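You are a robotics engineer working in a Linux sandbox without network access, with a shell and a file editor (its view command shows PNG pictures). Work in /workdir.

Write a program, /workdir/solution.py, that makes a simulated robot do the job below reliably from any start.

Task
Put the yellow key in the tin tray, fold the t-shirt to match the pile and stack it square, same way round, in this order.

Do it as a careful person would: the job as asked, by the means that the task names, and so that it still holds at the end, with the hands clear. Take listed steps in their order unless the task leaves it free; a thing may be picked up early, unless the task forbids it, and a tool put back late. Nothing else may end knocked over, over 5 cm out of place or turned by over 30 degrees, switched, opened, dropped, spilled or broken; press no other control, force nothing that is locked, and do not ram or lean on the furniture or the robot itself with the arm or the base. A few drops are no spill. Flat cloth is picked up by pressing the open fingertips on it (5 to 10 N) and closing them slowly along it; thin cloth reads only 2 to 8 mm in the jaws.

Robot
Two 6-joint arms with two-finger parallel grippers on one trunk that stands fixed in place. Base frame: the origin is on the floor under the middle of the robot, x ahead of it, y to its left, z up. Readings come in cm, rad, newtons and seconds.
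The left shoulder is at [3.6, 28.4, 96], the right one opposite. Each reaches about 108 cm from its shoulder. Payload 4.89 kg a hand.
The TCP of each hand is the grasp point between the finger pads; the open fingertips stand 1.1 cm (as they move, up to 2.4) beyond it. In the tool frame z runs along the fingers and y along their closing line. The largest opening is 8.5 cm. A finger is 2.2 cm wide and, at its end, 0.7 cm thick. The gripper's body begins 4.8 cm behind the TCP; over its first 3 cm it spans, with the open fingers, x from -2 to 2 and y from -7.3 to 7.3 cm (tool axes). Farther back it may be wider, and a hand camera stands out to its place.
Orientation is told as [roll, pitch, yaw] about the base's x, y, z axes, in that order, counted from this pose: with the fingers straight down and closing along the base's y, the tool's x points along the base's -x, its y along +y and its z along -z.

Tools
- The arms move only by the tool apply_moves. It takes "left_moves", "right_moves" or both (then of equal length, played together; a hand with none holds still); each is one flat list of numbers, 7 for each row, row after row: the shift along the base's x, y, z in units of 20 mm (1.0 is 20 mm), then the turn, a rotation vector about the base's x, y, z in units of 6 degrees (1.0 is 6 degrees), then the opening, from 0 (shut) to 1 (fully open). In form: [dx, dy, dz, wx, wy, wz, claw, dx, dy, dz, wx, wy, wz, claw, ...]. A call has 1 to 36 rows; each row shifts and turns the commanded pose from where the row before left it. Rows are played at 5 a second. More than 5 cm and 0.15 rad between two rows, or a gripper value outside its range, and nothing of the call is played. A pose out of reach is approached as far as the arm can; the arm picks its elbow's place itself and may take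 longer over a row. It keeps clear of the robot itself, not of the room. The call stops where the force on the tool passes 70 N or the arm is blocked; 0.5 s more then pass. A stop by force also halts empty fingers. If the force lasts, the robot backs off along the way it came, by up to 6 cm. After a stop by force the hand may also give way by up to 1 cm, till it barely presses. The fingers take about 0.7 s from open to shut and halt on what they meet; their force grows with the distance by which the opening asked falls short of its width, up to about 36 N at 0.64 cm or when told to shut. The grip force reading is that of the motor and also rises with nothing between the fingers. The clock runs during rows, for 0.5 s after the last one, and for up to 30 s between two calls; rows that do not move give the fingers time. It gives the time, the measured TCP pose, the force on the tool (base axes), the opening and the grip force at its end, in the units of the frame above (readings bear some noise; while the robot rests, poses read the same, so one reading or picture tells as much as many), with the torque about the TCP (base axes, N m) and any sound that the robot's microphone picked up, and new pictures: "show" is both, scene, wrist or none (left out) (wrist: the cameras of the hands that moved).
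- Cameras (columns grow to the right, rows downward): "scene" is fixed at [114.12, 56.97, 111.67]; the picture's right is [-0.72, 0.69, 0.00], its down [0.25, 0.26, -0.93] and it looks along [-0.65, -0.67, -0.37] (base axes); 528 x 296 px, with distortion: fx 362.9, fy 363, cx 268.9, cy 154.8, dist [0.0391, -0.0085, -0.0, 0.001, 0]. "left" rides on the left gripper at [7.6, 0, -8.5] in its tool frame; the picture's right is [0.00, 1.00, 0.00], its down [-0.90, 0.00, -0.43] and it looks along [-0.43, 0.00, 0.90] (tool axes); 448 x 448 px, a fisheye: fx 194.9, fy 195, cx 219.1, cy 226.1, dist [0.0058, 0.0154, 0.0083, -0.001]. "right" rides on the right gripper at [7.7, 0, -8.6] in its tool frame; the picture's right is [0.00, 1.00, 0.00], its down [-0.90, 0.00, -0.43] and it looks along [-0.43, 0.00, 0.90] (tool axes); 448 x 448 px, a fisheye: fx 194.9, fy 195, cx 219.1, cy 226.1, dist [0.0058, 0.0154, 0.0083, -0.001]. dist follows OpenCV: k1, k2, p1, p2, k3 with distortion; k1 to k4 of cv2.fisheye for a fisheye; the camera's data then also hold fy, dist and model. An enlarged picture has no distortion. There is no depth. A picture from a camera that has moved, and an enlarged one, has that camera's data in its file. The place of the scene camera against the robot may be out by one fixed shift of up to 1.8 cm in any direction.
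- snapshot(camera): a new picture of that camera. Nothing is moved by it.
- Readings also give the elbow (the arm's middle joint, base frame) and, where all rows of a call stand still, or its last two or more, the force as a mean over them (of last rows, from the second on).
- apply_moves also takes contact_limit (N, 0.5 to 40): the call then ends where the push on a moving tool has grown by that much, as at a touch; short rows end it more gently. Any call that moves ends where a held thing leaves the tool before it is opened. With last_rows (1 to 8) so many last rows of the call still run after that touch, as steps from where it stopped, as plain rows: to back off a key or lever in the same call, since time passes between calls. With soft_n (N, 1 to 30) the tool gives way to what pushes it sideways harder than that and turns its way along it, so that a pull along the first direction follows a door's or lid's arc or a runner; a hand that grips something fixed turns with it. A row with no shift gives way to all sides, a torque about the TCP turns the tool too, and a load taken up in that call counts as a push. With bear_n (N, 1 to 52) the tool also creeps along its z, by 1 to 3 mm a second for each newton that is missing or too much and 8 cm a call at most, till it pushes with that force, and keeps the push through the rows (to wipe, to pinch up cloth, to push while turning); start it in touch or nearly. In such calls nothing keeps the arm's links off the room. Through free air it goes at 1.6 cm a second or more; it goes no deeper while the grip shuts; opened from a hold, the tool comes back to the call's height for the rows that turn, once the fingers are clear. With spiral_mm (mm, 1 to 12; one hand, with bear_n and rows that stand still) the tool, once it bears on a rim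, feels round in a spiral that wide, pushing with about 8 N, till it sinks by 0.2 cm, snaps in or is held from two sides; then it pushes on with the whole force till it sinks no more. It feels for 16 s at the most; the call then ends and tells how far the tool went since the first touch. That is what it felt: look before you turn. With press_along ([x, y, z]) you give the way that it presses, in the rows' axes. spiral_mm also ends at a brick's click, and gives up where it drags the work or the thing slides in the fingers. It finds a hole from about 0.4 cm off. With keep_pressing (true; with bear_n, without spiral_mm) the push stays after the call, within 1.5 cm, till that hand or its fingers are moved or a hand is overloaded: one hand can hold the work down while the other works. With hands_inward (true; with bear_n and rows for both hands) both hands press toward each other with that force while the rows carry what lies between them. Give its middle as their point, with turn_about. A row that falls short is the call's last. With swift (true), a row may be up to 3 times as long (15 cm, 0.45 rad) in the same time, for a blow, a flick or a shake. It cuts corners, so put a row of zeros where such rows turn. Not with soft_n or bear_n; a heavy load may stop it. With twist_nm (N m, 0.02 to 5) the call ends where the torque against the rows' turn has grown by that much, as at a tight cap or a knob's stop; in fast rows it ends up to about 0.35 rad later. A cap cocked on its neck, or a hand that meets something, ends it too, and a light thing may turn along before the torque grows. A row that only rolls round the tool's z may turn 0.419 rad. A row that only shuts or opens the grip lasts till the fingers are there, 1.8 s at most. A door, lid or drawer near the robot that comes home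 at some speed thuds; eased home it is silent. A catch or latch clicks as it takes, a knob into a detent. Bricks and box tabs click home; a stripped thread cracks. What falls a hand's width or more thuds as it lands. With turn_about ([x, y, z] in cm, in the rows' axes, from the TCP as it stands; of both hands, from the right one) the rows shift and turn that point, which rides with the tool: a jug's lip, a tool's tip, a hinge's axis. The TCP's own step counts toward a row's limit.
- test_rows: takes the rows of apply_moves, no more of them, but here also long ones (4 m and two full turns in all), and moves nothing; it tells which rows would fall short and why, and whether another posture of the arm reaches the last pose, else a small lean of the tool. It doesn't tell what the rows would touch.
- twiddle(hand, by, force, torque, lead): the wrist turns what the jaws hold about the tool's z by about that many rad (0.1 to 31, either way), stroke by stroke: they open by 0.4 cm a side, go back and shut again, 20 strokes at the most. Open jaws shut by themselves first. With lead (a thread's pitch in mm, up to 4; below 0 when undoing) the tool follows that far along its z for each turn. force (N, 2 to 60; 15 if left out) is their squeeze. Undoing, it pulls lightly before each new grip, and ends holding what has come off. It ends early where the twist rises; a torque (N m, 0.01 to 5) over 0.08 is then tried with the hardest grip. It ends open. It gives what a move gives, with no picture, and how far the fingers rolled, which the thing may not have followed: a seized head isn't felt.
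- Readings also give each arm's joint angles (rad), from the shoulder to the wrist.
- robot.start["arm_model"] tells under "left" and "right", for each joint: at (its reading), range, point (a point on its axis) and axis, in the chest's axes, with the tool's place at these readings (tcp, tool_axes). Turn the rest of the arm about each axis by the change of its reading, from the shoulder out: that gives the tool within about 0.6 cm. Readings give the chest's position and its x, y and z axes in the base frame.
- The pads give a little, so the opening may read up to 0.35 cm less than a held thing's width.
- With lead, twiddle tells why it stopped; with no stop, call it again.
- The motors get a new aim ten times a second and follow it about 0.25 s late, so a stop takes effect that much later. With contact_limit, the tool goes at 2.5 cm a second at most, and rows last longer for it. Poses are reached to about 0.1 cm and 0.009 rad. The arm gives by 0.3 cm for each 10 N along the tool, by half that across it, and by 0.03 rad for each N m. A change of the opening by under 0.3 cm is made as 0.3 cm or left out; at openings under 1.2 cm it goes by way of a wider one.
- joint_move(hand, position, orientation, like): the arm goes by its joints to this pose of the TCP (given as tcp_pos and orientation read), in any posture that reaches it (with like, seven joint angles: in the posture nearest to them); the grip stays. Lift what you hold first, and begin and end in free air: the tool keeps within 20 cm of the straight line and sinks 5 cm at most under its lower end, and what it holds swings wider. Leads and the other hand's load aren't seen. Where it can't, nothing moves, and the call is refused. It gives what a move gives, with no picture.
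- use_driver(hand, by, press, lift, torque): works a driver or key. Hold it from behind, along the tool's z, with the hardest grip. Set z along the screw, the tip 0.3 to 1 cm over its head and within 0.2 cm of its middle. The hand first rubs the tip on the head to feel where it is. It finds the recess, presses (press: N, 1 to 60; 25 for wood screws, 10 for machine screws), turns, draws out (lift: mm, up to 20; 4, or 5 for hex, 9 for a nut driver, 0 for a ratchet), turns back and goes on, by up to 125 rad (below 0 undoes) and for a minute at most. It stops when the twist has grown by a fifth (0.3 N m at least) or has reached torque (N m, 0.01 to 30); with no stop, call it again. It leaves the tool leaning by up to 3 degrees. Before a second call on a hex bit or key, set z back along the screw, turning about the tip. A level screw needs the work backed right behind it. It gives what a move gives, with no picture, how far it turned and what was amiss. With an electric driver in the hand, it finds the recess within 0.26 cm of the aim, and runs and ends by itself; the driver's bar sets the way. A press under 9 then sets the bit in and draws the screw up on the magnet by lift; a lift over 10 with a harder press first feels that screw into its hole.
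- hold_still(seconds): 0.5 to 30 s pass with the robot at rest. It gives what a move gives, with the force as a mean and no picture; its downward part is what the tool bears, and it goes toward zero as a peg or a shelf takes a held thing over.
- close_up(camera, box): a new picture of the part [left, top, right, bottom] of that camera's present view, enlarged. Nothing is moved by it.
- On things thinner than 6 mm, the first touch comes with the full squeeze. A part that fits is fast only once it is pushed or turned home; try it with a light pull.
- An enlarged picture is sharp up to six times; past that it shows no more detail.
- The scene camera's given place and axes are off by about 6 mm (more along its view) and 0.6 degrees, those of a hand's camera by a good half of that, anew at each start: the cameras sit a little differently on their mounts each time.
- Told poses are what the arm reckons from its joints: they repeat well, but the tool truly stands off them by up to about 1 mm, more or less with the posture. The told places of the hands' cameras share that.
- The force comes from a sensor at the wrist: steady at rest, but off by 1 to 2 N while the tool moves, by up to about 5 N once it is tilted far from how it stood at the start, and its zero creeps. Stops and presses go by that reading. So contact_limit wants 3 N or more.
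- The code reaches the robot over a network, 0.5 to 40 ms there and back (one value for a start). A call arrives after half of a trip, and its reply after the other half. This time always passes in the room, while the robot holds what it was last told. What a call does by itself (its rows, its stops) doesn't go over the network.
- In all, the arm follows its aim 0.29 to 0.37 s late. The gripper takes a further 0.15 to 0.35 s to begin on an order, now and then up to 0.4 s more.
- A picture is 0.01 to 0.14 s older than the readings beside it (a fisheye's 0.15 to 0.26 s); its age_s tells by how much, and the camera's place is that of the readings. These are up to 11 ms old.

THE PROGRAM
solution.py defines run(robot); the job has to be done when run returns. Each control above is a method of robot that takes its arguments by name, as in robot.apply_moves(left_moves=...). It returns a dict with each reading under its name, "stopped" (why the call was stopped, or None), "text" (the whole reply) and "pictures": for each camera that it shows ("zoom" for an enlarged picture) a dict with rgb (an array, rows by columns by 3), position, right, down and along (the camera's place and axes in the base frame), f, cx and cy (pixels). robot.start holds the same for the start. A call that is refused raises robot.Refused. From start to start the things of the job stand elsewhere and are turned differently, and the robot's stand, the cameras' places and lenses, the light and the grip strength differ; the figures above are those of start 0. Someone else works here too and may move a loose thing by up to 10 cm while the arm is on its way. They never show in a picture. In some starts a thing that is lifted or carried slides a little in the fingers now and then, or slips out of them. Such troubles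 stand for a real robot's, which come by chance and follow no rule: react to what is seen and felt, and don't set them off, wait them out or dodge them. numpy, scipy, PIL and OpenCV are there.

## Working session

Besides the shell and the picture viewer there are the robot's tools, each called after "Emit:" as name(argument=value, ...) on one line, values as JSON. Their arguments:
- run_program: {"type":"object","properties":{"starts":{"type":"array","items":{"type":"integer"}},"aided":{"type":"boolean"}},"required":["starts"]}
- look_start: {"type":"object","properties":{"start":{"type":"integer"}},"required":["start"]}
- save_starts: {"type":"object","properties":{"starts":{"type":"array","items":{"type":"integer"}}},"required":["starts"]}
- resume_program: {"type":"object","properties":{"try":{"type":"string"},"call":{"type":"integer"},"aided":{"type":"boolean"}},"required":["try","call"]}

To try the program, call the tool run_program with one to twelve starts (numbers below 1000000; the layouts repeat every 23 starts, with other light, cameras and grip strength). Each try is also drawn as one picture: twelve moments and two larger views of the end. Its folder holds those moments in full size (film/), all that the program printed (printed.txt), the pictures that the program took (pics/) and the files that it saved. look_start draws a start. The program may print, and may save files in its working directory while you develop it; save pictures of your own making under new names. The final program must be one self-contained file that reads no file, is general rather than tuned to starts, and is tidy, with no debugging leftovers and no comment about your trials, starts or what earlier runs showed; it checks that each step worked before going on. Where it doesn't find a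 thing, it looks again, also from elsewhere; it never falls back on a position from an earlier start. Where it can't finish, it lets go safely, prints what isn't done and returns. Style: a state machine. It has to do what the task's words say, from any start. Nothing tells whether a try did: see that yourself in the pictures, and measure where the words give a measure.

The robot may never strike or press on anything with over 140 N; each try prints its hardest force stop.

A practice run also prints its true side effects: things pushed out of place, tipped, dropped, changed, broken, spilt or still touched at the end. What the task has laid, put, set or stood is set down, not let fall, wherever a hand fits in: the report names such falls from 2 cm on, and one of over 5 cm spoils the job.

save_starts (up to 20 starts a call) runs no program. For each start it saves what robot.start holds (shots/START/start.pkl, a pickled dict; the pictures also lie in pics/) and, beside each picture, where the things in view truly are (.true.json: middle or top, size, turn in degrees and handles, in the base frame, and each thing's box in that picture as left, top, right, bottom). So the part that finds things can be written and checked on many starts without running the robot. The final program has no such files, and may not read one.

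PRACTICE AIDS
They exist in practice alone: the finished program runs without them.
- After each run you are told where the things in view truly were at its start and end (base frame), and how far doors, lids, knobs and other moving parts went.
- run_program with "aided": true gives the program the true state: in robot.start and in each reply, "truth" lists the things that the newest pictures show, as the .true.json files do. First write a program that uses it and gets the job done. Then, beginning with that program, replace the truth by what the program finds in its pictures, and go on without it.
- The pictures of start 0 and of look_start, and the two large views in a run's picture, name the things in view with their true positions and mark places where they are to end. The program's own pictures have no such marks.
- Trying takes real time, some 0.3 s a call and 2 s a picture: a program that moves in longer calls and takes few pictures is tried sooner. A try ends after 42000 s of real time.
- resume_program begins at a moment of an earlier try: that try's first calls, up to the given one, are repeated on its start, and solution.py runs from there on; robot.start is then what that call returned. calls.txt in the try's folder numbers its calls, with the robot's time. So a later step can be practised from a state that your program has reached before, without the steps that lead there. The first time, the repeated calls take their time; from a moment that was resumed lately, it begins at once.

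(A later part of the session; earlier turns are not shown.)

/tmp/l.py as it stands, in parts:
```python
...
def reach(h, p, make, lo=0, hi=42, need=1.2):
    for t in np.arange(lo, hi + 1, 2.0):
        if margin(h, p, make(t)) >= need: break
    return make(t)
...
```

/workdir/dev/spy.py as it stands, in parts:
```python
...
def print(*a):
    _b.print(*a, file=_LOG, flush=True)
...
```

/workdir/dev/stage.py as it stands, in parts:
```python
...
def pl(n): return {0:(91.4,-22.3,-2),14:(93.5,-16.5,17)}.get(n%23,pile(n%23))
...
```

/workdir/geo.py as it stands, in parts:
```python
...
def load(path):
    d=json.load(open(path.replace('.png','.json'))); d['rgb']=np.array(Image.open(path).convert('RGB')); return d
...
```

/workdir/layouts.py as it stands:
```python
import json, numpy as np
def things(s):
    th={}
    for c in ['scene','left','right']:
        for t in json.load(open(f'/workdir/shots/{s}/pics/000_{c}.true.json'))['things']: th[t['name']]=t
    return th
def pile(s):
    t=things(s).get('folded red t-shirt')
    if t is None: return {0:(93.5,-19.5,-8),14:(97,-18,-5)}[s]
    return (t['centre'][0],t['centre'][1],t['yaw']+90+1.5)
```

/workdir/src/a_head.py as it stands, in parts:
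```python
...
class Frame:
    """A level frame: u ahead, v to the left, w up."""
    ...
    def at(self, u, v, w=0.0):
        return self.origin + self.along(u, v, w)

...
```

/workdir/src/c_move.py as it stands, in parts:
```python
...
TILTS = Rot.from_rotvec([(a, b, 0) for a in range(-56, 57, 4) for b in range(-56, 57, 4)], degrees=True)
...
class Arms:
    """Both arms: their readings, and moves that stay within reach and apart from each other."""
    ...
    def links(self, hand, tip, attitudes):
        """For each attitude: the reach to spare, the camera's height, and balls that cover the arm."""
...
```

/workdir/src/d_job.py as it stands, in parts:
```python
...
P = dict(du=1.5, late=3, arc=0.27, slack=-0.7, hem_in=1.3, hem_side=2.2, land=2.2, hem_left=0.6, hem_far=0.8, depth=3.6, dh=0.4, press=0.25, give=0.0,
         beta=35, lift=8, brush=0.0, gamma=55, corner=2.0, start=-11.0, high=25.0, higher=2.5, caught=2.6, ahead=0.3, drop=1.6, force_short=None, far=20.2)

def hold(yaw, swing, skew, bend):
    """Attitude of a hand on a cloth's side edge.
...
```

```bash
cd /workdir; cat src/a_head.py src/c_move.py; cat build.sh; cat dev/x3.py; cat dev/variants.py
```

```text
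"""Put the yellow key in the tin tray, then fold the t-shirt and stack it on the pile.

The shirt lies face down with its hem toward the robot. One hand folds in each side, both hands
fold the hem up to the collar, and both turn the packet over sideways, like a page, onto the pile.
Lengths are in cm, angles in degrees and forces in N.
"""
from dataclasses import dataclass, replace

import cv2
import numpy as np
from scipy import ndimage
from scipy.optimize import least_squares
from scipy.spatial.distance import cdist
from scipy.spatial.transform import Rotation as Rot

HANDS = ('left', 'right')
UP = np.array([0.0, 0.0, 1.0])


class Trouble(Exception):
    """A step did not work."""


def rot(yaw=0.0, pitch=0.0, roll=0.0):
    """From fingers down: roll points them to the left, pitch points them ahead."""
    return Rot.from_euler('xyz', [roll, -pitch, yaw], degrees=True)


@dataclass
class Frame:
    """A level frame: u ahead, v to the left, w up."""
    origin: np.ndarray
    yaw: float = 0.0

    def along(self, u, v, w=0.0):
        c, s = np.cos(np.radians(self.yaw)), np.sin(np.radians(self.yaw))
        return np.stack(np.broadcast_arrays(u * c - v * s, u * s + v * c, w), -1)

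    def at(self, u, v, w=0.0):
        return self.origin + self.along(u, v, w)

    def local(self, point):
        return rot(-self.yaw).apply(point - self.origin)

    def moved(self, u=0.0, v=0.0, w=0.0, turn=0.0):
        return Frame(self.at(u, v, w), self.yaw + turn)


# ---------------------------------------------------------------- moving

FINGER = 2.35           # from the TCP to the fingertips
FULL_OPENING = 8.5
TILTS = Rot.from_rotvec([(a, b, 0) for a in range(-56, 57, 4) for b in range(-56, 57, 4)], degrees=True)


@dataclass
class Goal:
    """Where a hand's fingertips go. None keeps the attitude or opening; onward is reach to keep in hand."""
    tip: np.ndarray
    attitude: Rot = None
    opening: float = None
    onward: np.ndarray = 0.0


def fingers(attitude):
    return attitude.apply(-UP)


def tilted(attitude):
    """Attitudes that lean from this one to all sides."""
    return TILTS * attitude


def level(attitude):
    """Attitudes near this one that keep the fingertips' heights as they are, the plainest first."""
    turn, pitch = np.mgrid[-30:31:5, -40:41:2].reshape(2, -1)
    order = np.argsort(2 * turn ** 2 + pitch ** 2)
    return Rot.from_euler('z', turn[order, None], degrees=True) * attitude * Rot.from_euler('y', pitch[order, None], degrees=True)


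class Arms:
    """Both arms: their readings, and moves that stay within reach and apart from each other."""

    def __init__(self, robot):
        self.robot = robot
        self.now = dict(robot.start)
        self.opening = {h: min(self.gap(h), FULL_OPENING) for h in HANDS}
        self.base = {h: np.add(self.now['chest position'], self.now['arm_model'][h]['point'][0]) for h in HANDS}
        self.floor = 0.0

    def attitude(self, hand):
        return Rot.from_euler('xyz', self.now[hand + '_orientation'])

    def tip(self, hand):
        return self.now[hand + '_tcp_pos'] + FINGER * fingers(self.attitude(hand))

    def gap(self, hand):
        return self.now[hand + '_finger_gap']

    def links(self, hand, tip, attitudes):
        """For each attitude: the reach to spare, the camera's height, and balls that cover the arm."""
        side = 1 if hand == 'left' else -1
        base, z = self.base[hand], fingers(attitudes)
        palm, wrist = tip - 10.4 * z, tip - 26.55 * z
        camera = palm + attitudes.apply([-9, 0, 0])
        x, y, _ = (wrist - base).T
        heading = np.arctan2(y, x) + side * np.arcsin(13.4 / np.maximum(np.hypot(x, y), 14))
        ahead = np.c_[np.cos(heading), np.sin(heading), 0 * x]
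        across = np.cross(UP, ahead)
        link = np.cross(z, across)
        link /= np.linalg.norm(link, axis=1, keepdims=True)
        knuckle = wrist - 10 * link
        forearm = knuckle + side * 12.7 * across
        out, up = np.sum((knuckle - base) * ahead, 1), knuckle[:, 2] - base[2]
        span = np.hypot(out, up)
        rise = np.arctan2(up, out) + np.arccos(np.clip((span ** 2 + 42.5 ** 2 - 39.2 ** 2) / (85 * span), -1, 1))
        elbow = base + 42.5 * (np.cos(rise)[:, None] * ahead + np.sin(rise)[:, None] * UP)
        parts = [(palm, wrist - 3.2 * z, 4.0, 6), (camera, camera, 1.5, 1), (wrist, knuckle - 3 * link, 4.1, 4),
                 (knuckle, forearm, 4.3, 4), (forearm, forearm + 0.2 * (elbow - forearm), 5.4, 2),
                 (forearm + 0.35 * (elbow - forearm), elbow, 7.8, 6)]
        centres = np.concatenate([np.linspace(a, b, n, axis=1) for a, b, _, n in parts], axis=1)
        radii = np.concatenate([[radius] * n for _, _, radius, n in parts])
        return np.minimum(81.7 - span, span - 16.5), camera[:, 2], centres, radii

    def spare(self, hand, tip, attitude):
        return self.links(hand, tip, Rot.concatenate([attitude]))[0][0]

    def lean(self, goals, margin=1.5, choices=tilted):
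        """Tilt the hands as little as it takes to reach their goals and to keep apart."""
        options = {}
        for hand, goal in goals.items():
            attitudes = choices(goal.attitude)
            reach, camera, centres, radii = self.links(hand, goal.tip + goal.onward, attitudes)
            cost = (np.degrees((attitudes * goal.attitude.inv()).magnitude()) ** 2 + 1e4 * np.maximum(0, 0.7 - reach)
                    + 3e3 * np.maximum(0, self.floor + 3 - camera))
            keep = np.argsort(cost)[np.r_[:30, 30:330:6]]
            options[hand] = attitudes[keep], cost[keep], centres[keep]
        best = dict.fromkeys(goals, 0)
        if len(goals) == 2:
            (_, cost_l, balls_l), (_, cost_r, balls_r) = options['left'], options['right']
            apart = cdist(np.vstack(balls_l), np.vstack(balls_r)).reshape(len(cost_l), len(radii), len(cost_r), -1)
            apart = ((apart - radii).min(3) - radii[:, None]).min(1)
            cost = cost_l[:, None] + cost_r + 3e3 * np.maximum(0, margin - apart)
            best = dict(zip(HANDS, np.unravel_index(cost.argmin(), cost.shape)))
        return {h: replace(goal, attitude=options[h][0][int(best[h])]) for h, goal in goals.items()}

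    def reaching(self, hand, tip, yaw):
        """The attitudes that reach a point with both fingertips at one height, the plainest first."""
        attitudes = level(rot(yaw))
        return [attitudes[int(k)] for k in np.flatnonzero(self.links(hand, tip, attitudes)[0] > 0.6)]

    def rows(self, stops, step):
        """The rows that lead through stops, each a goal for one or both hands."""
        state = {h: Goal(self.tip(h), self.attitude(h), self.opening[h]) for h in stops[0]}
        rows = {h: [] for h in state}
        for stop in stops:
            legs = {}
            for hand, goal in stop.items():
                old = state[hand]
                new = state[hand] = Goal(goal.tip, old.attitude if goal.attitude is None else goal.attitude,
                                         old.opening if goal.opening is None else goal.opening)
                shift = new.tip - old.tip - FINGER * (fingers(new.attitude) - fingers(old.attitude))
                legs[hand] = shift, (new.attitude * old.attitude.inv()).as_rotvec(degrees=True), old.opening, new.opening
            count = int(np.ceil(max(max(np.linalg.norm(shift) / step, np.linalg.norm(turn) / 8.3, 1)
                                    for shift, turn, _, _ in legs.values())))
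            for hand, (shift, turn, first, last) in legs.items():
                rows[hand] += [[*shift / count / 2, *turn / count / 6, opening / FULL_OPENING]
                               for opening in np.linspace(first, last, count + 1)[1:]]
        return {h: np.array(rows[h]) for h in rows}

    def move(self, *stops, step=4.8, **options):
        """Go through stops in rows of up to step cm. Before a picture the arms get time to settle."""
        rows = self.rows(stops + stops[-1:] * 3 * ('show' in options), step)
        for first in range(0, max(map(len, rows.values())), 36):
            batch = {h: rows[h][first:first + 36] for h in rows}
            reply = self.robot.apply_moves(**{h + '_moves': batch[h].ravel().tolist() for h in batch}, **options)
            self.now.update(reply)
            self.opening.update({h: batch[h][-1, 6] * FULL_OPENING for h in batch})
            if reply['stopped']:
                break
        if 'contact_limit' not in options and any(np.linalg.norm(self.tip(h) - stops[-1][h].tip) > 3 for h in rows):
            raise Trouble('a hand did not get where it was sent')
        return reply

    def travel(self, *stops, **options):
        """Move with the hands tilted as needed, the farther apart if the robot finds the way too tight."""
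        for margin in (1.5, 3.5, 6.0):
            leaning = [self.lean(stop, margin) for stop in stops]
            rows = self.rows(leaning, 12)
            if len(rows) == 1 or 'other arm' not in self.robot.test_rows(
                    **{h + '_moves': rows[h][:36].ravel().tolist() for h in rows})['text']:
                break
        return self.move(*leaning, **options)

    def shift(self, hands, offset, opening=None):
        """A stop at which hands stand shifted from where they are now."""
        return {h: Goal(self.tip(h) + offset, None, opening) for h in hands}

    def touch(self, hand, depth=3.0):
        """Lower a hand until it touches something; the height of its lower fingertip."""
        if not self.move(self.shift([hand], -depth * UP), step=0.5, contact_limit=3.5)['stopped']:
            raise Trouble('the fingers found nothing to touch')
        across, jaws = np.abs(self.attitude(hand).as_matrix()[2, :2])
        return self.tip(hand)[2] - 1.1 * across - (self.gap(hand) / 2 + 0.7) * jaws

cd /workdir; cat src/a_head.py src/b_see.py src/c_move.py src/d_job.py > solution.py
if [ "$1" = dev ]; then cat dev/spy.py dev/variants.py >> solution.py; fi
if [ -n "$2" ]; then cat dev/exp.py dev/$2.py >> solution.py; fi
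def experiment(job, arms):
    job.pile = Frame(np.array([80.1, -27.6, 77.4]), 14); job.packet = Frame(np.array([65.2, 19.8, 74.1]), 1.6); job.right_edge = 10.3
    P.update(XP)
    for s in (job.see_packet, job.stack, job.see_stack):
        print('STATE', s.__name__); s()
XP = dict(force_short=-6.5, dh=0.25, depth=4.0)
_K = {0: 52.24, 1: 58.86, 2: 58.89, 3: 64.94, 4: 52.18, 5: 51.52, 6: 71.66, 7: 62.47, 8: 54.27, 9: 56.26, 10: 52.04, 11: 58.61, 12: 55.62, 13: 59.6, 14: 54.5, 15: 52.9, 16: 70.47, 17: 59.05, 18: 69.14, 19: 63.41, 20: 51.1, 21: 57.36, 22: 54.62}
VARIANTS = {_K[s]: v for s, v in {
    0: dict(),
    1: dict(depth=2.8),
    13: dict(depth=4.4),
    14: dict(),
    16: dict(),
    17: dict(give=1.0),
    18: dict(dh=0.5),
    20: dict(dh=0.9),
    22: dict(depth=2.8, give=0.8),
    4: dict(depth=4.4, give=1.5),
    12: dict(press=0.1),
    8: dict(),
}.items()}
```

```bash
cd /workdir; sed -i 's/caught=2.6/caught=1.0/' src/d_job.py; sed -i 's/^XP = .*/XP = dict(press=0.35)/' dev/x3.py; sh build.sh dev x3; cat dev/exp.py; cat dev/res.py; cat src/b_see.py
```

```text
_run2 = run
def run(robot):
    if robot.start['time'] < 1: return _run2(robot)
    global _LOG
    _LOG = open('log.txt', 'w')
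    r = Spy(robot); r.start = dict(robot.start)
    r.start.setdefault('arm_model', {h: {'point': [[6, y, 0]]} for h, y in (('left', 42), ('right', -42))})
    job = Job(r); job.table = job.arms.floor = 74.1; job.edge = 50
    try: experiment(job, job.arms)
    except Exception: print(_tb.format_exc()); _b.print('CRASH')
"""Sheet for resumed stack tries: left grip, touch-down, end."""
import sys; sys.path.insert(0,'/workdir/dev')
from stage import *
ims=[]
for run in sys.argv[1:]:
    d=dirs(run)[0]; p=pl(int(d.split('start')[1])); L=sorted(glob.glob(d+'/pics/*_left.png')); R=sorted(glob.glob(d+'/pics/*_right.png'))
    t=open(d+'/log.txt').read(); print(run,[re.findall(r'f=\[[^,]*,[^,]*, ([^\]]*)\] gap=([\d.]+)',l) for l in t.split('\n') if 'PIC' in l][1:-1],re.findall(r'\n(held.*|offset.*|.*Trouble.*|.*SHORT.*)',t))
    for f in (L[-4],R[-5]): ims.append(label(np.array(Image.open(f).convert('RGB').crop((130,110,330,310)).resize((340,340),Image.LANCZOS)),run))
    ims+= [cv2.resize(np.ascontiguousarray(ortho_frame(load(f),z,p[:2],p[2],-18,18,-18,18,0.105)),(340,340)) for f,z in ((R[-3],78.8),(R[-1],80))]
sheet(ims,4,'view/b.png')

# ---------------------------------------------------------------- seeing

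# Left half of a t-shirt's outline, from the middle of the hem to the middle of the neck.
HALF_OUTLINE = np.array([(0, 0), (0, 18.2), (29.5, 18.2), (28, 22), (38.4, 27.6), (45.3, 15.3),
                         (50, 5.8), (48.7, 3.2), (48.3, 0)])
NECK = 48.3


def outline_points():
    points = [a + (b - a) * t for a, b in zip(HALF_OUTLINE, HALF_OUTLINE[1:])
              for t in np.linspace(0, 1, int(np.linalg.norm(b - a)) + 1, endpoint=False)]
    return np.vstack([points, np.multiply(points, [1, -1])])


OUTLINE = outline_points()


def disc(radius):
    return cv2.getStructuringElement(cv2.MORPH_ELLIPSE, (2 * radius + 1, 2 * radius + 1))


def morph(mask, operation, radius):
    return cv2.morphologyEx(mask.astype(np.uint8), operation, disc(max(1, round(radius)))) > 0


class View:
    """A hand camera's picture, redrawn as seen from straight above a frame's plane."""

    def __init__(self, picture, frame, us, vs, cell=0.2):
        self.frame, self.cell = frame, cell
        self.u, self.v = np.meshgrid(np.arange(*us, cell), np.arange(*vs, cell), indexing='ij')
        ray = frame.at(self.u, self.v) - picture['position']
        x, y, z = (ray @ picture[axis] for axis in ('right', 'down', 'along'))
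        off_axis = np.hypot(x, y) + 1e-9
        angle = np.arctan2(off_axis, z)
        bent = angle * np.polyval([*picture['dist'][::-1], 1], angle ** 2) / off_axis
        column = (picture['f'] * x * bent + picture['cx']).astype(np.float32)
        row = (picture['fy'] * y * bent + picture['cy']).astype(np.float32)
        rgb = cv2.GaussianBlur(picture['rgb'].astype(np.float32), (0, 0), 0.6)
        rgb = cv2.remap(rgb, column, row, cv2.INTER_LINEAR) / self.white(picture['rgb'])
        r, g, b = np.moveaxis(rgb + 0.01, -1, 0)
        self.grey = (r + g + b) / 3
        self.dark = r < 0.27
        self.red = (r - g > 0.25 * r) & (r - g > 1.6 * (g - b)) & ~self.dark
        self.yellow = np.clip(((g - b) / g - 0.04) / 0.2, 0, 1) * ((g - b > 1.1 * (r - g)) & (r > 0.95 * g) & ~self.dark)
        self.pale = (np.ptp(rgb, axis=-1) < 0.2 * self.grey) & (self.grey > 0.4)

    @staticmethod
    def white(rgb):
        """The colour that the white table top has in this picture."""
        pixels = rgb[::3, ::3].reshape(-1, 3).astype(float)
        low = pixels.min(1)
        return np.median(pixels[low > 0.8 * np.percentile(low, 97)], axis=0)

    def uv(self, mask):
        return np.c_[self.u[mask], self.v[mask]]

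    def index(self, uv):
        return ((uv - [self.u[0, 0], self.v[0, 0]]) / self.cell).T

    def blobs(self, mask, smallest, largest=np.inf):
        """Connected parts of a mask with an area between those bounds, the largest first."""
        count, labels, stats, _ = cv2.connectedComponentsWithStats(mask.astype(np.uint8))
        areas = stats[:, cv2.CC_STAT_AREA] * self.cell ** 2
        return [labels == k for k in np.argsort(-areas) if k and smallest <= areas[k] <= largest]

    def cloth(self, smallest=150, bridge=0.6):
        """Pieces of red cloth, their prints filled in, cut apart where they join more narrowly than bridge."""
        solid = morph(ndimage.binary_fill_holes(self.red), cv2.MORPH_OPEN, bridge / 2 / self.cell)
        return self.blobs(solid, smallest)

    def cloth_at(self, u, v):
        """The piece of cloth that lies nearest to a point."""
        pieces = self.cloth()
        if not pieces:
            raise Trouble('no cloth is in view')
        return min(pieces, key=lambda piece: np.linalg.norm(self.uv(piece) - [u, v], axis=1).min())

    def box(self, mask):
        """The tightest rectangle: a frame in its middle along its length, its length and width."""
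        (u, v), (a, b), turn = cv2.minAreaRect(self.uv(mask).astype(np.float32))
        turn = (turn + (90 if a < b else 0) + 90) % 180 - 90
        return self.frame.moved(u, v, turn=turn), max(a, b), min(a, b)

    def search(self, score, turns, reach):
        """The frame at which a pattern scores best, and that score.

        score(mean, u, v, turn) rates every place at once: u and v are the pattern's own axes, and
        mean(image, part) is an image's mean over a part of the pattern.
        """
        def mean(image, part):
            return cv2.filter2D(image.astype(np.float32), -1, (part / part.sum()).astype(np.float32),
                                borderType=cv2.BORDER_CONSTANT)

        def best(turn):
            u, v, _ = np.moveaxis(Frame(UP, -turn).along(*grid), -1, 0)
            scores = score(mean, u, v, turn)
            k = np.unravel_index(scores.argmax(), scores.shape)
            return scores[k], self.u[k], self.v[k], turn

        steps = round(reach / self.cell)
        grid = np.mgrid[-steps:steps + 1, -steps:steps + 1] * self.cell
        rough = max(map(best, turns))[3]
        value, u, v, turn = max(map(best, rough + np.linspace(-0.5, 0.5, 5) * (turns[1] - turns[0])))
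        return self.frame.moved(u, v, turn=turn), value

    def sides(self, mask, u):
        """Right and left edge of a mask at each u."""
        rows = np.clip(np.round((np.atleast_1d(u) - self.u[0, 0]) / self.cell).astype(int), 0, len(mask) - 1)
        return self.spans(mask[rows], self.v[0])

    def ends(self, mask, v):
        """Near and far edge of a mask at each v."""
        columns = np.round((np.atleast_1d(v) - self.v[0, 0]) / self.cell).astype(int)
        return self.spans(mask.T[columns], self.u[:, 0])

    def spans(self, lines, places):
        if not lines.any(1).all():
            raise Trouble('the cloth is not where it should be')
        return places[lines.argmax(1)] - self.cell / 2, places[::-1][lines[:, ::-1].argmax(1)] + self.cell / 2


def table_view(picture, height):
    return View(picture, Frame(np.array([0, 0, height])), (36, 128), (-58, 84), 0.3)


def table_height(pictures):
    """The level at which both hand cameras see the flat cloth in the same place."""
    def agreement(height):
        a, b = (View(pictures[h], Frame(np.array([0, 0, height])), (45, 115), (-10, 70), 0.7) for h in HANDS)
        return (a.red & b.red).sum() / (1 + ((a.red | b.red) & ~a.dark & ~b.dark).sum())
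    rough = max(np.arange(60.0, 90.0, 2.0), key=agreement)
    return max(rough + np.arange(-1.5, 1.6, 0.3), key=agreement)


def table_top(view):
    """Mask of the table top, with all that lies on it."""
    parts = view.blobs(morph(view.pale, cv2.MORPH_OPEN, 0.5 / view.cell), 250)
    if not parts:
        raise Trouble('the table is not in view')
    hull = cv2.convexHull(np.argwhere(parts[0])[:, ::-1].astype(np.int32))
    return cv2.fillConvexPoly(np.zeros(view.red.shape, np.uint8), hull, 1) > 0


def table_edge(picture, height):
    """How far ahead the table begins."""
    view = table_view(picture, height)
    solid = morph(morph(view.pale & (view.grey > 0.55) | view.red & (view.grey > 0.35), cv2.MORPH_CLOSE, 2), cv2.MORPH_OPEN, 4)
    near = np.abs(view.v[0] - picture['position'][1]) < 25
    return view.u[np.argmax(solid[:, near].mean(1) > 0.7), 0]


def fit_outline(views, model, guess):
    """Lay points of the shirt's outline on the edges of the cloth: the frame and the share that fits."""
    frame = views[0].frame
    rim = np.zeros(views[0].red.shape, bool)
    for view in views:
        cloth = ndimage.binary_fill_holes(view.red)
        rim |= morph(cloth, cv2.MORPH_GRADIENT, 1) & ~morph(view.dark, cv2.MORPH_DILATE, 0.5 / view.cell)
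    distance = ndimage.distance_transform_edt(~rim) * views[0].cell
    distance = ndimage.gaussian_filter(distance, 1.0)
    middle = model.mean(0)

    def placed(q):
        return frame.moved(q[0], q[1], turn=q[2]).moved(*-middle)

    def misses(q):
        uv = frame.local(placed(q).at(*model.T))[:, :2]
        return ndimage.map_coordinates(distance, views[0].index(uv), order=1, mode='nearest')

    q = np.array([*frame.local(guess.at(*middle))[:2], guess.yaw - frame.yaw])
    for slack in (2.0, 0.4):
        q = q + least_squares(lambda step: misses(q + step - 1), np.ones(3), loss='cauchy', f_scale=slack,
                              diff_step=0.03, max_nfev=25).x - 1
    return placed(q), np.mean(misses(q) < 0.6)


def find_shirt(picture, height):
    """The flat shirt's frame, in the middle of its hem, or None."""
    view = table_view(picture, height + 0.2)
    view.red &= table_top(view)
    for piece in view.cloth(900, 9)[:1]:
        middle = view.frame.at(*view.uv(piece).mean(0))
        fits = [fit_outline([view], OUTLINE, Frame(middle, yaw).moved(-25.5)) for yaw in (-25, 0, 25)]
        frame, share = max(fits, key=lambda fit: fit[1])
        if share > 0.6:
            return frame
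    return None


def rectangle(view, mask):
    """A folded piece near the middle of a view: a frame in its middle, its length and its width."""
    uv = view.uv(mask)
    us = np.linspace(*np.percentile(uv[:, 0], [17, 80]), 15)
    right, left = view.sides(mask, us)
    slope, offset = np.polyfit(us, (right + left) / 2, 1)
    frame = view.frame.moved(0, offset, turn=np.degrees(np.arctan(slope)))
    u = frame.local(view.frame.at(*uv.T))[:, 0]
    near, far = np.percentile(u, [0.3, 99.7])
    return frame.moved((near + far) / 2), far - near, np.percentile(left - right, 80)


def find_pile(picture, height):
    """A rough frame in the middle of the pile's top, or None."""
    view = table_view(picture, height)
    view.red &= table_top(view)
    for piece in view.cloth(300, 9):
        frame, length, width = view.box(piece)
        if length < 34 and piece.sum() * view.cell ** 2 > 0.75 * length * width:
            return Frame(frame.origin, (frame.yaw + 45) % 90 - 45)
    return None


def find_key(view):
    """A frame in the middle of the key, with u from its head to its blade, or None."""
    ground = ndimage.median_filter(view.grey[::3, ::3], round(1.2 / view.cell) | 1)
    ground = cv2.resize(ground, view.grey.shape[::-1])
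    marked = np.maximum(view.yellow, np.clip(np.abs(view.grey / ground - 1) / 0.15, 0, 0.7))

    def score(mean, u, v, turn):
        butt = (np.abs(u + 3.5) < 0.4) & (np.abs(v) < 0.7)
        collar = (np.abs(u - 0.1) < 0.4) & (np.abs(v) < 0.8)
        blade = (np.abs(u - 2.1) < 1.6) & (np.abs(v) < 0.4)
        around = (np.abs(u) < 5.2) & (np.abs(v) < 2.2) & ((np.abs(u) > 4.3) | (np.abs(v) > np.where(u > 1, 0.9, 1.4)))
        head = np.sqrt(np.maximum(0, mean(view.yellow, butt) * mean(view.yellow, collar)))
        return head * (0.4 + 0.6 * mean(marked, blade)) - mean(view.yellow, around)

    frame, value = view.search(score, np.arange(0, 360, 12), 5.8)
    return frame if value > 0.3 else None


def find_tray(view):
    """A frame in the middle of the tray's rim, along its length, or None."""
    shade = ndimage.gaussian_filter(np.log(view.grey + 0.1), 0.1 / view.cell)
    du, dv = np.array(np.gradient(shade)) / view.cell
    bare = ~morph(view.red, cv2.MORPH_DILATE, 0.5 / view.cell)

    def score(mean, u, v, turn):
        c, s = np.cos(np.radians(turn)), np.sin(np.radians(turn))
        lengthwise, crosswise = np.abs(du * c + dv * s), np.abs(dv * c - du * s)
        ends, sides = (np.clip((a - b) / 0.6, 0, 1) * bare for a, b in ((lengthwise, crosswise), (crosswise, lengthwise)))
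        walls = [mean(ends, (np.abs(u - k * 5.2) < 0.45) & (np.abs(v) < 3.6)) for k in (-1, 1)]
        walls += [mean(sides, (np.abs(v - k * 3.95) < 0.45) & (np.abs(u) < 4.8)) for k in (-1, 1)]
        return np.prod(np.maximum(walls, 0), axis=0) ** 0.25

    frame, value = view.search(score, np.arange(-90, 90, 8), 7.2)
    return frame if value > 0.3 else None
```

Emit:
resume_program(try="015_start16", call=41)

```text
start 16: the program ran to its end; ended at 123 s after 19 calls; force stops 0; side effects: none; picture: runs/021_start16/film.png
truly, at the start (base frame, cm): yellow key middle [54.5, -4.2, 74.9], turned 170.0 degrees; key tray top [55.0, -27.0, 74.4], turned -90.0 degrees; red t-shirt middle [76.1, 20.8, 74.2], its own corners (two of the hem, then the upper outer ends) [[50.3, 2.3, 74.2], [50.0, 38.8, 74.3], [88.5, 48.4, 74.3], [89.1, -6.5, 74.3]], the middle of its top edge [98.5, 21.0, 74.2], 100% lying open; tin tray middle [55.0, -27.0, 75.1], turned -90.0 degrees; folded red t-shirt middle [80.1, -27.6, 77.1], turned -76.0 degrees; folded red t-shirt middle [80.3, -27.7, 75.0], turned -79.0 degrees
truly, at the end (base frame, cm): yellow key middle [55.0, -26.9, 75.3], turned -180.0 degrees; key tray top [55.0, -27.0, 74.4], turned -90.0 degrees; red t-shirt middle [79.9, -27.6, 79.4], its own corners (two of the hem, then the upper outer ends) [[88.7, -17.0, 78.7], [92.0, -31.1, 78.3], [80.4, -23.5, 78.2], [84.8, -30.7, 79.2]], the middle of its top edge [91.7, -25.6, 78.7], 29% lying open; folded red t-shirt middle [80.1, -27.6, 77.1], turned -76.0 degrees; folded red t-shirt middle [80.3, -27.7, 75.0], turned -79.0 degrees; tin tray middle [55.0, -27.0, 75.1], turned -90.0 degrees; switch carton middle [62.0, 82.0, 74.9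], turned -96.0 degrees
```

```bash
cd /workdir; sed -i 's/^XP = .*/XP = dict(force_short=-5.0, press=0.35, dh=0.2)/' dev/x3.py; sh build.sh dev x3
```

```text
(no output)
```

Emit:
resume_program(try="015_start16", call=41)

```text
start 16: the program ran to its end; ended at 123 s after 19 calls; force stops 0; side effects: none; picture: runs/022_start16/film.png
truly, at the start (base frame, cm): yellow key middle [54.5, -4.2, 74.9], turned 170.0 degrees; key tray top [55.0, -27.0, 74.4], turned -90.0 degrees; red t-shirt middle [76.1, 20.8, 74.2], its own corners (two of the hem, then the upper outer ends) [[50.3, 2.3, 74.2], [50.0, 38.8, 74.3], [88.5, 48.4, 74.3], [89.1, -6.5, 74.3]], the middle of its top edge [98.5, 21.0, 74.2], 100% lying open; tin tray middle [55.0, -27.0, 75.1], turned -90.0 degrees; folded red t-shirt middle [80.1, -27.6, 77.1], turned -76.0 degrees; folded red t-shirt middle [80.3, -27.7, 75.0], turned -79.0 degrees
truly, at the end (base frame, cm): yellow key middle [55.0, -26.9, 75.3], turned -180.0 degrees; key tray top [55.0, -27.0, 74.4], turned -90.0 degrees; red t-shirt middle [80.0, -27.1, 79.6], its own corners (two of the hem, then the upper outer ends) [[88.9, -17.7, 78.7], [91.8, -29.4, 78.3], [80.6, -22.3, 78.2], [85.6, -31.2, 80.4]], the middle of its top edge [92.6, -26.3, 79.1], 26% lying open; folded red t-shirt middle [80.1, -27.6, 77.1], turned -76.0 degrees; folded red t-shirt middle [80.3, -27.7, 75.0], turned -79.0 degrees; tin tray middle [55.0, -27.0, 75.1], turned -90.0 degrees; switch carton middle [62.0, 82.0, 74.9], turned -96.0 degrees
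```

```bash
cd /workdir; python3 dev/res.py 021 022
```

```text
021 [[('7.7', '0.8'), ('5.5', '0.6')], [('0.6', '0.44'), ('-1.8', '0.6')], [('1.2', '0.4'), ('-1.9', '0.6')], [('1.3', '0.4'), ('2.2', '0.6')]] ['held [[-8.5, -8.7, 0.6], [7.8, -7.6, 0.7]] R 10.3 start -11.0 height 25.0 end 9.4', 'offset -0.4 outline [[-10.6, 11.8], [-10.2, 10.6]]']
022 [[('7.9', '0.64'), ('5.2', '0.68')], [('0.7', '0.56'), ('-1.7', '0.64')], [('1.6', '0.56'), ('-0.4', '0.64')], [('1.2', '0.56'), ('1.6', '0.64')]] ['held [[-8.5, -8.8, 0.7], [7.9, -7.7, 0.8]] R 10.3 start -5.0 height 27.5 end 9.4', 'offset -0.9 outline [[-10.4, 12.6], [-9.0, 10.2]]']
```

View /workdir/view/b.png

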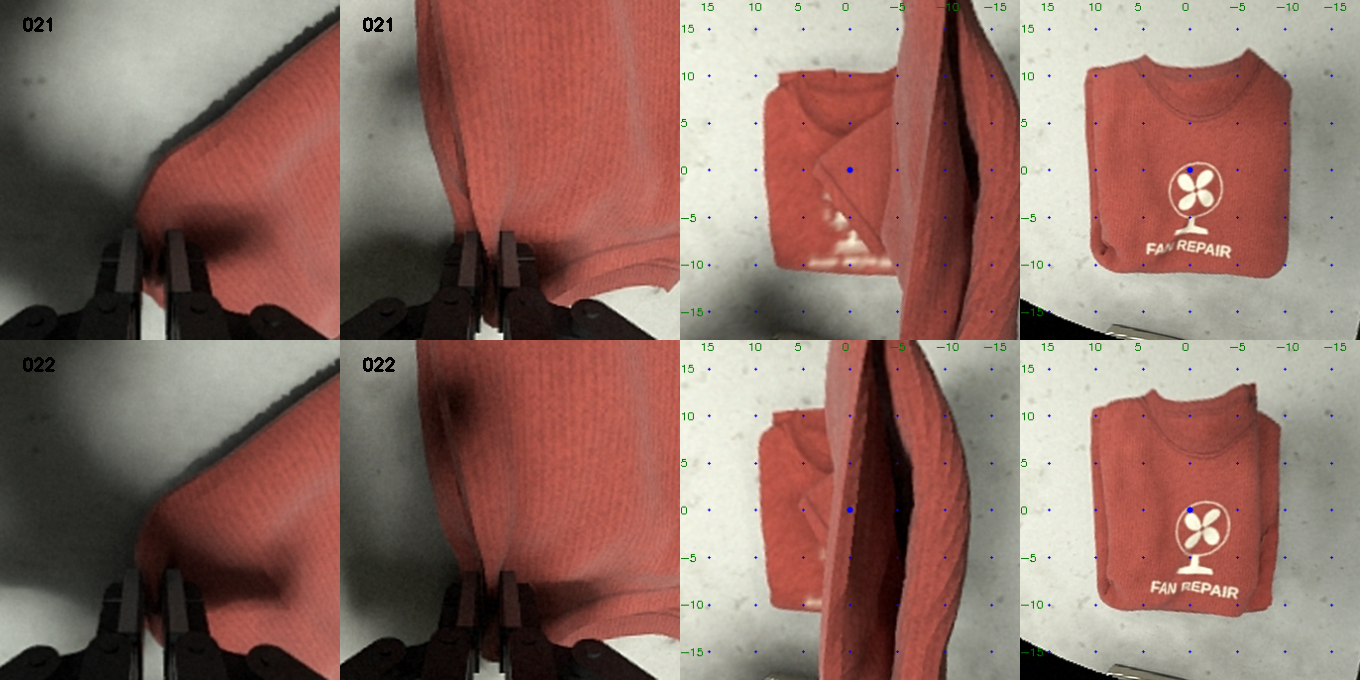

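```bash
cd /workdir; cat dev/stage.py | head -40; cat dev/mock2.py; cat dev/sum.sh; cat dev/last.py
```

```text
"""Rectified pictures of a stage, for all starts of a run."""
import sys, glob, os, re, json, numpy as np, cv2
sys.path.insert(0,'/workdir'); sys.path.insert(0,'/workdir/dev')
from geo import *; from strip import shirt
from layouts import pile
def pl(n): return {0:(91.4,-22.3,-2),14:(93.5,-16.5,17)}.get(n%23,pile(n%23))
def index(d):
    """[(picture number, state, log line)]"""
    nums=sorted({int(os.path.basename(f)[:3]) for f in glob.glob(d+'/pics/*.png')})[1:]
    L=open(d+'/log.txt').read().split('\n'); out=[]; cur=None
    if any(' PIC' in l for l in L):
        for l in L:
            if l.startswith('STATE'): cur=l.split()[1]
            if l.startswith('  #') and ' PIC' in l and len(out)<len(nums): out.append((nums[len(out)],cur,l))
        return out
    rows=[]
    for l in L:
        if l.startswith('STATE'): cur=l.split()[1]
        if l.startswith('  #'): rows.append((cur,l))
    k=0
    from scipy.spatial.transform import Rotation as R
    for n in nums:
        for j in range(k,len(rows)):
            ok=False
            for h,p,o in re.findall(r'([lr]) (\[[^\]]*\]) o=(\[[^\]]*\])',rows[j][1]):
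                f=f"{d}/pics/{n:03d}_{'left' if h=='l' else 'right'}.json"
                if os.path.exists(f):
                    c=np.array(eval(p))+R.from_euler('xyz',eval(o),degrees=True).apply([-7.6,0,8.5])
                    ok|=np.linalg.norm(c-json.load(open(f))['position'])<0.45
            if ok: out.append((n,*rows[j])); k=j+1; break
    return out
def pics(d,state,cam):
    return [f for f in (f'{d}/pics/{k:03d}_{cam}.png' for k,s,_ in index(d) if s==state) if os.path.exists(f)]
def dirs(run): return sorted(glob.glob(f'runs/{run}_start*'),key=lambda d:int(d.split('start')[1]))
def sheet(ims,cols,out='view/a.png'):
    cols=min(cols,len(ims))
    while len(ims)%cols: ims.append(ims[0]*0)
    Image.fromarray(np.vstack([np.hstack(ims[i:i+cols]) for i in range(0,len(ims),cols)])).save(out)
def label(im,t):
    im=np.ascontiguousarray(im); cv2.putText(im,str(t),(22,30),0,0.55,(0,0,0),2); return im
"""Kinematic stand-in with drawn pictures, only to catch errors before a slow run."""
import sys, pickle, numpy as np, cv2, time
sys.path.insert(0,'/workdir')
from layouts import things, pile
G={}
src=open('/workdir/solution.py').read(); exec(compile(src,'solution.py','exec'),G)
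Rot,Frame,HO=G['Rot'],G['Frame'],G['HALF_OUTLINE']
jobs=[]; J=G['Job']; init=J.__init__
def i2(s,r): init(s,r); jobs.append(s)
J.__init__=i2
def rect(a,b,c,d): return np.array([(a,c),(b,c),(b,d),(a,d)],float)
class Mock:
    class Refused(Exception): pass
    def __init__(s,n):
        s.start=pickle.load(open(f'/workdir/shots/{n}/start.pkl','rb')); s.s=dict(s.start); T=things(n)
        c=np.array(T['red t-shirt']['own_corners']); ax=(c[2]+c[3]-c[0]-c[1])
        s.F=Frame(np.array([*(c[0]+c[1])[:2]/2,74.3]),np.degrees(np.arctan2(ax[1],ax[0])))
        p={0:(91.4,-22.3,-2),14:(93.5,-16.5,17)}.get(n,pile(n)); s.G=Frame(np.array([p[0],p[1],77.3]),p[2])
        s.K=Frame(np.array([*T['yellow key']['centre'][:2],75.2]),T['yellow key']['yaw']+90); s.T=Frame(np.array([*T['tin tray']['centre'][:2],75.8]),T['tin tray']['yaw'])
        s.edge={4:45,2:45,16:45,22:45,15:45,0:55,5:55,8:55,10:55,20:55,13:60,14:60}.get(n,50); s.stage=0; s.claw={'left':1,'right':1}; s.worst={}; s.key=True; s.off=3; s.path=[]
        k=s.start['pictures']['left']; c,r=np.meshgrid(np.arange(448),np.arange(448)); x=(c-k['cx'])/k['f']; y=(r-k['cy'])/k['fy']; t=np.hypot(x,y)+1e-9
        s.ray=np.stack([x/t*np.sin(t),y/t*np.sin(t),np.cos(t)],-1); s.k=k
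    def render(s,h):
        R=Rot.from_euler('xyz',s.s[h+'_orientation'])*Rot.from_euler('y',180,degrees=True); p=np.array(s.s[h+'_tcp_pos'])+R.apply([7.6,0,-8.5])
        A=R.apply([[0,1,0],[-.902,0,-.431],[-.431,0,.902]]); d=s.ray@A; im=np.full((448,448,3),(50,35,28),np.uint8)
        def draw(F,poly,col):
            t=(F.origin[2]-p[2])/np.minimum(d[...,2],-1e-3); uv=F.local((p+d*t[...,None]).reshape(-1,3))[:,:2].reshape(448,448,2)
            m=np.zeros((1500,1500),np.uint8); cv2.fillPoly(m,[np.round((poly+[10,75])*10).astype(np.int32)+[100,0]][:1] if 0 else [np.round((poly+[20,60])*10).astype(np.int32)],1)
            q=((uv+[20,60])*10).astype(np.float32); im[cv2.remap(m,q[...,0],q[...,1],cv2.INTER_NEAREST)>0]=col
        draw(Frame(np.array([0,0,74.])),rect(s.edge,s.edge+76,-50,75),(220,220,215))
        full=np.vstack([HO,HO[::-1]*[1,-1]]); st=s.stage
        if st>=1: full[:,1]=np.maximum(full[:,1],-10.6)
        if st>=2: full[:,1]=np.minimum(full[:,1],10.6)
        if st==3: full[:,0]=np.maximum(full[:,0],25.5)
        if st<4: draw(s.F,full,(205,95,85))
        draw(s.G,rect(-11.6,11.6,-10.5,10.5),(205,95,85))
        if st>=4: draw(s.G.moved(w=2),rect(-6,0,-3,3)+[0,s.off],(230,230,230))
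        draw(s.T,rect(-5.5,5.5,-4.25,4.25),(70,70,70)); draw(s.T,rect(-4.9,4.9,-3.65,3.65),(170,170,170))
        if s.key:
            for r,c in ((rect(-3.9,.4,-1,1),(230,190,60)),(rect(0,3.9,-.5,.5),(230,190,60)),(rect(-3,-.3,-.7,.7),(230,230,230))): draw(s.K,r,c)
        return dict(s.k,rgb=im,position=p,right=A[0],down=A[1],along=A[2],dist=np.zeros(4))
    def test_rows(s,**kw): return dict(text='every row is in reach')
    def snapshot(s,camera): return dict(s.s,pictures={camera:s.render(camera)})
    def note(s,k,v):
        if v<s.worst.get(k,(1e9,))[0]: s.worst[k]=(round(float(v),1),round(s.s['time']))
    def apply_moves(s,show='none',contact_limit=None,**kw):
        H=[h for h in ('left','right') if h+'_moves' in kw]; rows={h:np.array(kw[h+'_moves']).reshape(-1,7) for h in H}; A=jobs[-1].arms; s.s['stopped']=None
        n=len(rows[H[0]]); assert n<=36 and all(len(r)==n for r in rows.values())
        P={h:(np.array(s.s[h+'_tcp_pos']),Rot.from_euler('xyz',s.s[h+'_orientation'])) for h in ('left','right')}
        for i in range(n):
            for h in H:
                r=rows[h][i]; assert np.linalg.norm(r[:3])*2<=5 and np.radians(np.linalg.norm(r[3:6])*6)<=0.15 and 0<=r[6]<=1,r
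                P[h]=(P[h][0]+2*r[:3],Rot.from_rotvec(np.radians(6*r[3:6]))*P[h][1])
                if s.claw[h]==0 and r[6]>0 and h=='left': s.stage+=1
                if h=='right' and abs(s.claw[h]*8.5-1.3)<.01 and r[6]*8.5>2:
                    s.K=Frame(s.T.origin-[0,0,.4],s.T.yaw); s.key=True
                if s.stage>=4 and len(H)==1 and h=='right' and r[6]==0: s.off=0
                s.claw[h]=r[6]
            L={h:A.links(h,P[h][0]+2.35*P[h][1].apply([0,0,-1]),Rot.concatenate([P[h][1]])) for h in P}
            for h in H:
                s.note('reach'+h[0],L[h][0][0]); s.note('cam',L[h][1][0]-74)
                x=P[h][1].apply([1,0,0]); lk=L[h][2][0,7]-L[h][2][0,10]; z=P[h][1].apply([0,0,-1]); s.note('j6',175-abs(np.degrees(np.arctan2(np.cross(lk,x)@z,lk@x)))); s.note('x',P[h][0][0])
            s.path.append((s.s['time'],dict(P)))
            s.note('apart',(G['cdist'](L['left'][2][0],L['right'][2][0])-L['left'][3][:,None]-L['right'][3]).min())
            if s.stage==2 and s.claw['left']==0 and len(H)==2:
                hd=(P['left'][0]+P['right'][0])/2; tail=s.F.at(38,0); v=(tail-hd)[:2]
                if np.linalg.norm(v)>36: s.F=Frame(np.array([*hd[:2],74.3]),np.degrees(np.arctan2(v[1],v[0]))).moved(-2)
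            if contact_limit:
                p,R=P[H[0]]; low=min((p+R.apply([0,k*s.claw[H[0]]*4.25,-2.15]))[2] for k in (-1,1))
                if low<74.2+4*(s.stage>=4)+(0.6 if abs(s.claw[H[0]]*8.5-1.3)<.01 else 0): s.s['stopped']='touch'; break
        for h in H:
            s.s[h+'_tcp_pos']=P[h][0].round(2).tolist(); s.s[h+'_orientation']=P[h][1].as_euler('xyz').round(3).tolist(); g=s.claw[h]*8.5
            s.s[h+'_finger_gap']=1.88 if abs(g-1.3)<.01 else round(max(0.7,g),2)
            if abs(g-1.3)<.01: s.key=False
        s.s['time']+=(i+1)*0.2+0.5
        return dict(s.s,text='',pictures={h:s.render(h) for h in H} if show!='none' else {})
if __name__=='__main__':
    import io,contextlib,traceback
    G['SHOTS']=G['TOFILE']=False
    for n in map(int,sys.argv[2:]):
        m=Mock(n); o=io.StringIO()
        try:
            with contextlib.redirect_stdout(o): G['run'](m)
        except Exception: o.write(traceback.format_exc()[-700:]); print(o.getvalue()[-1100:])
        if sys.argv[1]=='v': print(o.getvalue())
        elif 'TROUBLE' in o.getvalue() or 'CRASH' in o.getvalue(): print(o.getvalue()[-700:])
        print(n,'t',round(m.s['time']),m.worst,[l[l.find('start'):] if l[0]=='h' else l[5:] for l in o.getvalue().split('\n') if l.startswith(('held','spot'))],'packet',np.round([*jobs[-1].packet.origin[:2],jobs[-1].packet.yaw]) if jobs[-1].packet else None)
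run=$1; for d in $(ls -d runs/${run}_start* | sort -t t -k3 -n); do echo "== ${d#*start}"; grep -v '^  #' $d/log.txt | tail -n +2 | grep -v '^STATE' | grep -v '^share\|^spot\|^right edge\|^far' | sed 's/Frame(origin=array//g; s/np.float64//g' | sed -E 's/([0-9]+\.[0-9])[0-9]+/\1/g; s/ +/ /g; s/ pile .*//; s/, /,/g' | tr '\n' ';' | cut -c1-${2:-600}; echo; done
import sys, glob, os, re, numpy as np, cv2
sys.path.insert(0,'/workdir')
from geo import *; from layouts import *
def pl(n): return {0:(91.4,-22.3,-2),14:(93.5,-16.5,17)}.get(n%23,pile(n%23))
run=sys.argv[1]; ims=[]
for d in sorted(glob.glob(f'runs/{run}_start*'),key=lambda d:int(d.split('start')[1])):
    n=int(d.split('start')[1]); f=sorted(glob.glob(d+'/pics/*_right.png'))[-1]; p=pl(n)
    if 'STATE stack' not in open(d+'/log.txt').read(): continue
    im=np.ascontiguousarray(ortho_frame(load(f),78.6,p[:2],p[2],-18,18,-18,18,0.115))
    cv2.putText(im,str(n),(25,30),0,0.6,(0,0,0),2); ims.append(im)
while len(ims)%4: ims.append(ims[0]*0)
Image.fromarray(np.vstack([np.hstack(ims[i:i+4]) for i in range(0,len(ims),4)])).save('view/a.png')
```

```bash
cd /workdir; cat > dev/reach.py <<'E'
import sys,pickle; sys.path.insert(0,'/workdir'); sys.path.insert(0,'/workdir/dev')
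from stage import pl
import numpy as np
G={}; exec(''.join(open(f'/workdir/src/{f}.py').read() for f in ('a_head','b_see','c_move','d_job')),G); globals().update(G)
class R: pass
for n in range(23):
    r=R(); r.start=pickle.load(open(f'/workdir/shots/{n}/start.pkl','rb')); A=Arms(r); A.floor=74.1
    p=pl(n); F=Frame(np.array([p[0],p[1],78.2]),p[2]); out=[]
    def far(u,w,tilts):
        for v in np.arange(-14,5,0.25):
            att=tilts*hold(F.yaw,0,35,0); reach=A.links('left',F.at(u,v,w),att)[0]
            if reach.max()>0.4: return v
    big=Rot.from_rotvec([(a,b,0) for a in range(-96,97,4) for b in range(-96,97,4)],degrees=True)
    print(n,np.round(p,1),A.base['left'].round(1),[far(-8.2,w,TILTS) for w in (14,20,25,28)],[far(-8.2,w,big) for w in (14,20,25,28)],[far(-9.7,w,big) for w in (25,)])
E
python3 dev/reach.py
```

```text
0 [ 91.4 -22.3  -2. ] [ 6. 42. 96.] [np.float64(-14.0), np.float64(-14.0), np.float64(-14.0), np.float64(-14.0)] [np.float64(-14.0), np.float64(-14.0), np.float64(-14.0), np.float64(-14.0)] [np.float64(-14.0)]
1 [ 85.  -17.9   8.5] [ 6. 42. 96.] [np.float64(-14.0), np.float64(-14.0), np.float64(-14.0), np.float64(-14.0)] [np.float64(-14.0), np.float64(-14.0), np.float64(-14.0), np.float64(-14.0)] [np.float64(-14.0)]
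2 [ 81.3 -16.7 -12.5] [ 6. 42. 96.] [np.float64(-14.0), np.float64(-14.0), np.float64(-14.0), np.float64(-14.0)] [np.float64(-14.0), np.float64(-14.0), np.float64(-14.0), np.float64(-14.0)] [np.float64(-14.0)]
3 [ 82.7  -7.8 -11.5] [ 6. 42. 96.] [np.float64(-14.0), np.float64(-14.0), np.float64(-14.0), np.float64(-14.0)] [np.float64(-14.0), np.float64(-14.0), np.float64(-14.0), np.float64(-14.0)] [np.float64(-14.0)]
4 [ 85.8 -23.9 -18.5] [ 6. 42. 96.] [np.float64(-14.0), np.float64(-14.0), np.float64(-14.0), np.float64(-14.0)] [np.float64(-14.0), np.float64(-14.0), np.float64(-14.0), np.float64(-14.0)] [np.float64(-14.0)]
5 [ 89.8 -10.8 -14.5] [ 6. 42. 96.] [np.float64(-14.0), np.float64(-14.0), np.float64(-14.0), np.float64(-14.0)] [np.float64(-14.0), np.float64(-14.0), np.float64(-14.0), np.float64(-14.0)] [np.float64(-14.0)]
6 [ 87.3 -18.   -0.5] [ 6. 42. 96.] [np.float64(-14.0), np.float64(-14.0), np.float64(-14.0), np.float64(-14.0)] [np.float64(-14.0), np.float64(-14.0), np.float64(-14.0), np.float64(-14.0)] [np.float64(-14.0)]
7 [ 82.1 -17.1   5.5] [ 6. 42. 96.] [np.float64(-14.0), np.float64(-14.0), np.float64(-14.0), np.float64(-14.0)] [np.float64(-14.0), np.float64(-14.0), np.float64(-14.0), np.float64(-14.0)] [np.float64(-14.0)]
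8 [ 89.3 -10.3 -16.5] [ 6. 42. 96.] [np.float64(-14.0), np.float64(-14.0), np.float64(-14.0), np.float64(-14.0)] [np.float64(-14.0), np.float64(-14.0), np.float64(-14.0), np.float64(-14.0)] [np.float64(-14.0)]
9 [ 86.5 -14.7 -19.5] [ 6. 42. 96.] [np.float64(-14.0), np.float64(-14.0), np.float64(-14.0), np.float64(-14.0)] [np.float64(-14.0), np.float64(-14.0), np.float64(-14.0), np.float64(-14.0)] [np.float64(-14.0)]
10 [ 85.  -22.6  -0.5] [ 6. 42. 96.] [np.float64(-14.0), np.float64(-14.0), np.float64(-14.0), np.float64(-14.0)] [np.float64(-14.0), np.float64(-14.0), np.float64(-14.0), np.float64(-14.0)] [np.float64(-14.0)]
11 [ 85.  -18.3 -20.5] [ 6. 42. 96.] [np.float64(-14.0), np.float64(-14.0), np.float64(-14.0), np.float64(-14.0)] [np.float64(-14.0), np.float64(-14.0), np.float64(-14.0), np.float64(-14.0)] [np.float64(-14.0)]
12 [ 87.3 -17.2   8.5] [ 6. 42. 96.] [np.float64(-14.0), np.float64(-14.0), np.float64(-14.0), np.float64(-14.0)] [np.float64(-14.0), np.float64(-14.0), np.float64(-14.0), np.float64(-14.0)] [np.float64(-14.0)]
13 [ 91.7 -31.8  -9.5] [ 6. 42. 96.] [np.float64(-7.75), np.float64(-7.75), np.float64(-7.5), np.float64(-7.0)] [np.float64(-7.75), np.float64(-7.75), np.float64(-7.5), np.float64(-7.0)] [np.float64(-9.25)]
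14 [ 93.5 -16.5  17. ] [ 6. 42. 96.] [np.float64(-12.0), np.float64(-11.75), np.float64(-11.5), np.float64(-11.0)] [np.float64(-12.5), np.float64(-12.5), np.float64(-12.25), np.float64(-12.0)] [np.float64(-13.0)]
15 [ 85.  -22.4 -17.5] [ 6. 42. 96.] [np.float64(-14.0), np.float64(-14.0), np.float64(-14.0), np.float64(-14.0)] [np.float64(-14.0), np.float64(-14.0), np.float64(-14.0), np.float64(-14.0)] [np.float64(-14.0)]
16 [ 80.3 -27.7  12.5] [ 6. 42. 96.] [np.float64(-14.0), np.float64(-13.75), np.float64(-13.25), np.float64(-12.75)] [np.float64(-14.0), np.float64(-14.0), np.float64(-14.0), np.float64(-14.0)] [np.float64(-14.0)]
17 [ 94.  -27.7   4.5] [ 6. 42. 96.] [np.float64(-5.75), np.float64(-5.75), np.float64(-5.25), np.float64(-4.75)] [np.float64(-5.75), np.float64(-5.75), np.float64(-5.5), np.float64(-5.25)] [np.float64(-6.75)]
18 [ 89.8 -30.8  -2.5] [ 6. 42. 96.] [np.float64(-8.75), np.float64(-8.5), np.float64(-8.25), np.float64(-7.75)] [np.float64(-8.75), np.float64(-8.75), np.float64(-8.5), np.float64(-8.0)] [np.float64(-10.0)]
19 [ 87.5 -23.1   2.5] [ 6. 42. 96.] [np.float64(-14.0), np.float64(-14.0), np.float64(-14.0), np.float64(-14.0)] [np.float64(-14.0), np.float64(-14.0), np.float64(-14.0), np.float64(-14.0)] [np.float64(-14.0)]
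20 [ 87.5 -25.1 -25.5] [ 6. 42. 96.] [np.float64(-14.0), np.float64(-14.0), np.float64(-14.0), np.float64(-14.0)] [np.float64(-14.0), np.float64(-14.0), np.float64(-14.0), np.float64(-14.0)] [np.float64(-14.0)]
21 [ 91.  -22.5   8.5] [ 6. 42. 96.] [np.float64(-12.0), np.float64(-11.75), np.float64(-11.25), np.float64(-11.0)] [np.float64(-12.25), np.float64(-12.25), np.float64(-12.0), np.float64(-11.75)] [np.float64(-13.0)]
22 [ 82.3 -27.8  11.5] [ 6. 42. 96.] [np.float64(-13.0), np.float64(-12.75), np.float64(-12.25), np.float64(-11.75)] [np.float64(-13.75), np.float64(-13.75), np.float64(-13.5), np.float64(-13.25)] [np.float64(-14.0)]
```

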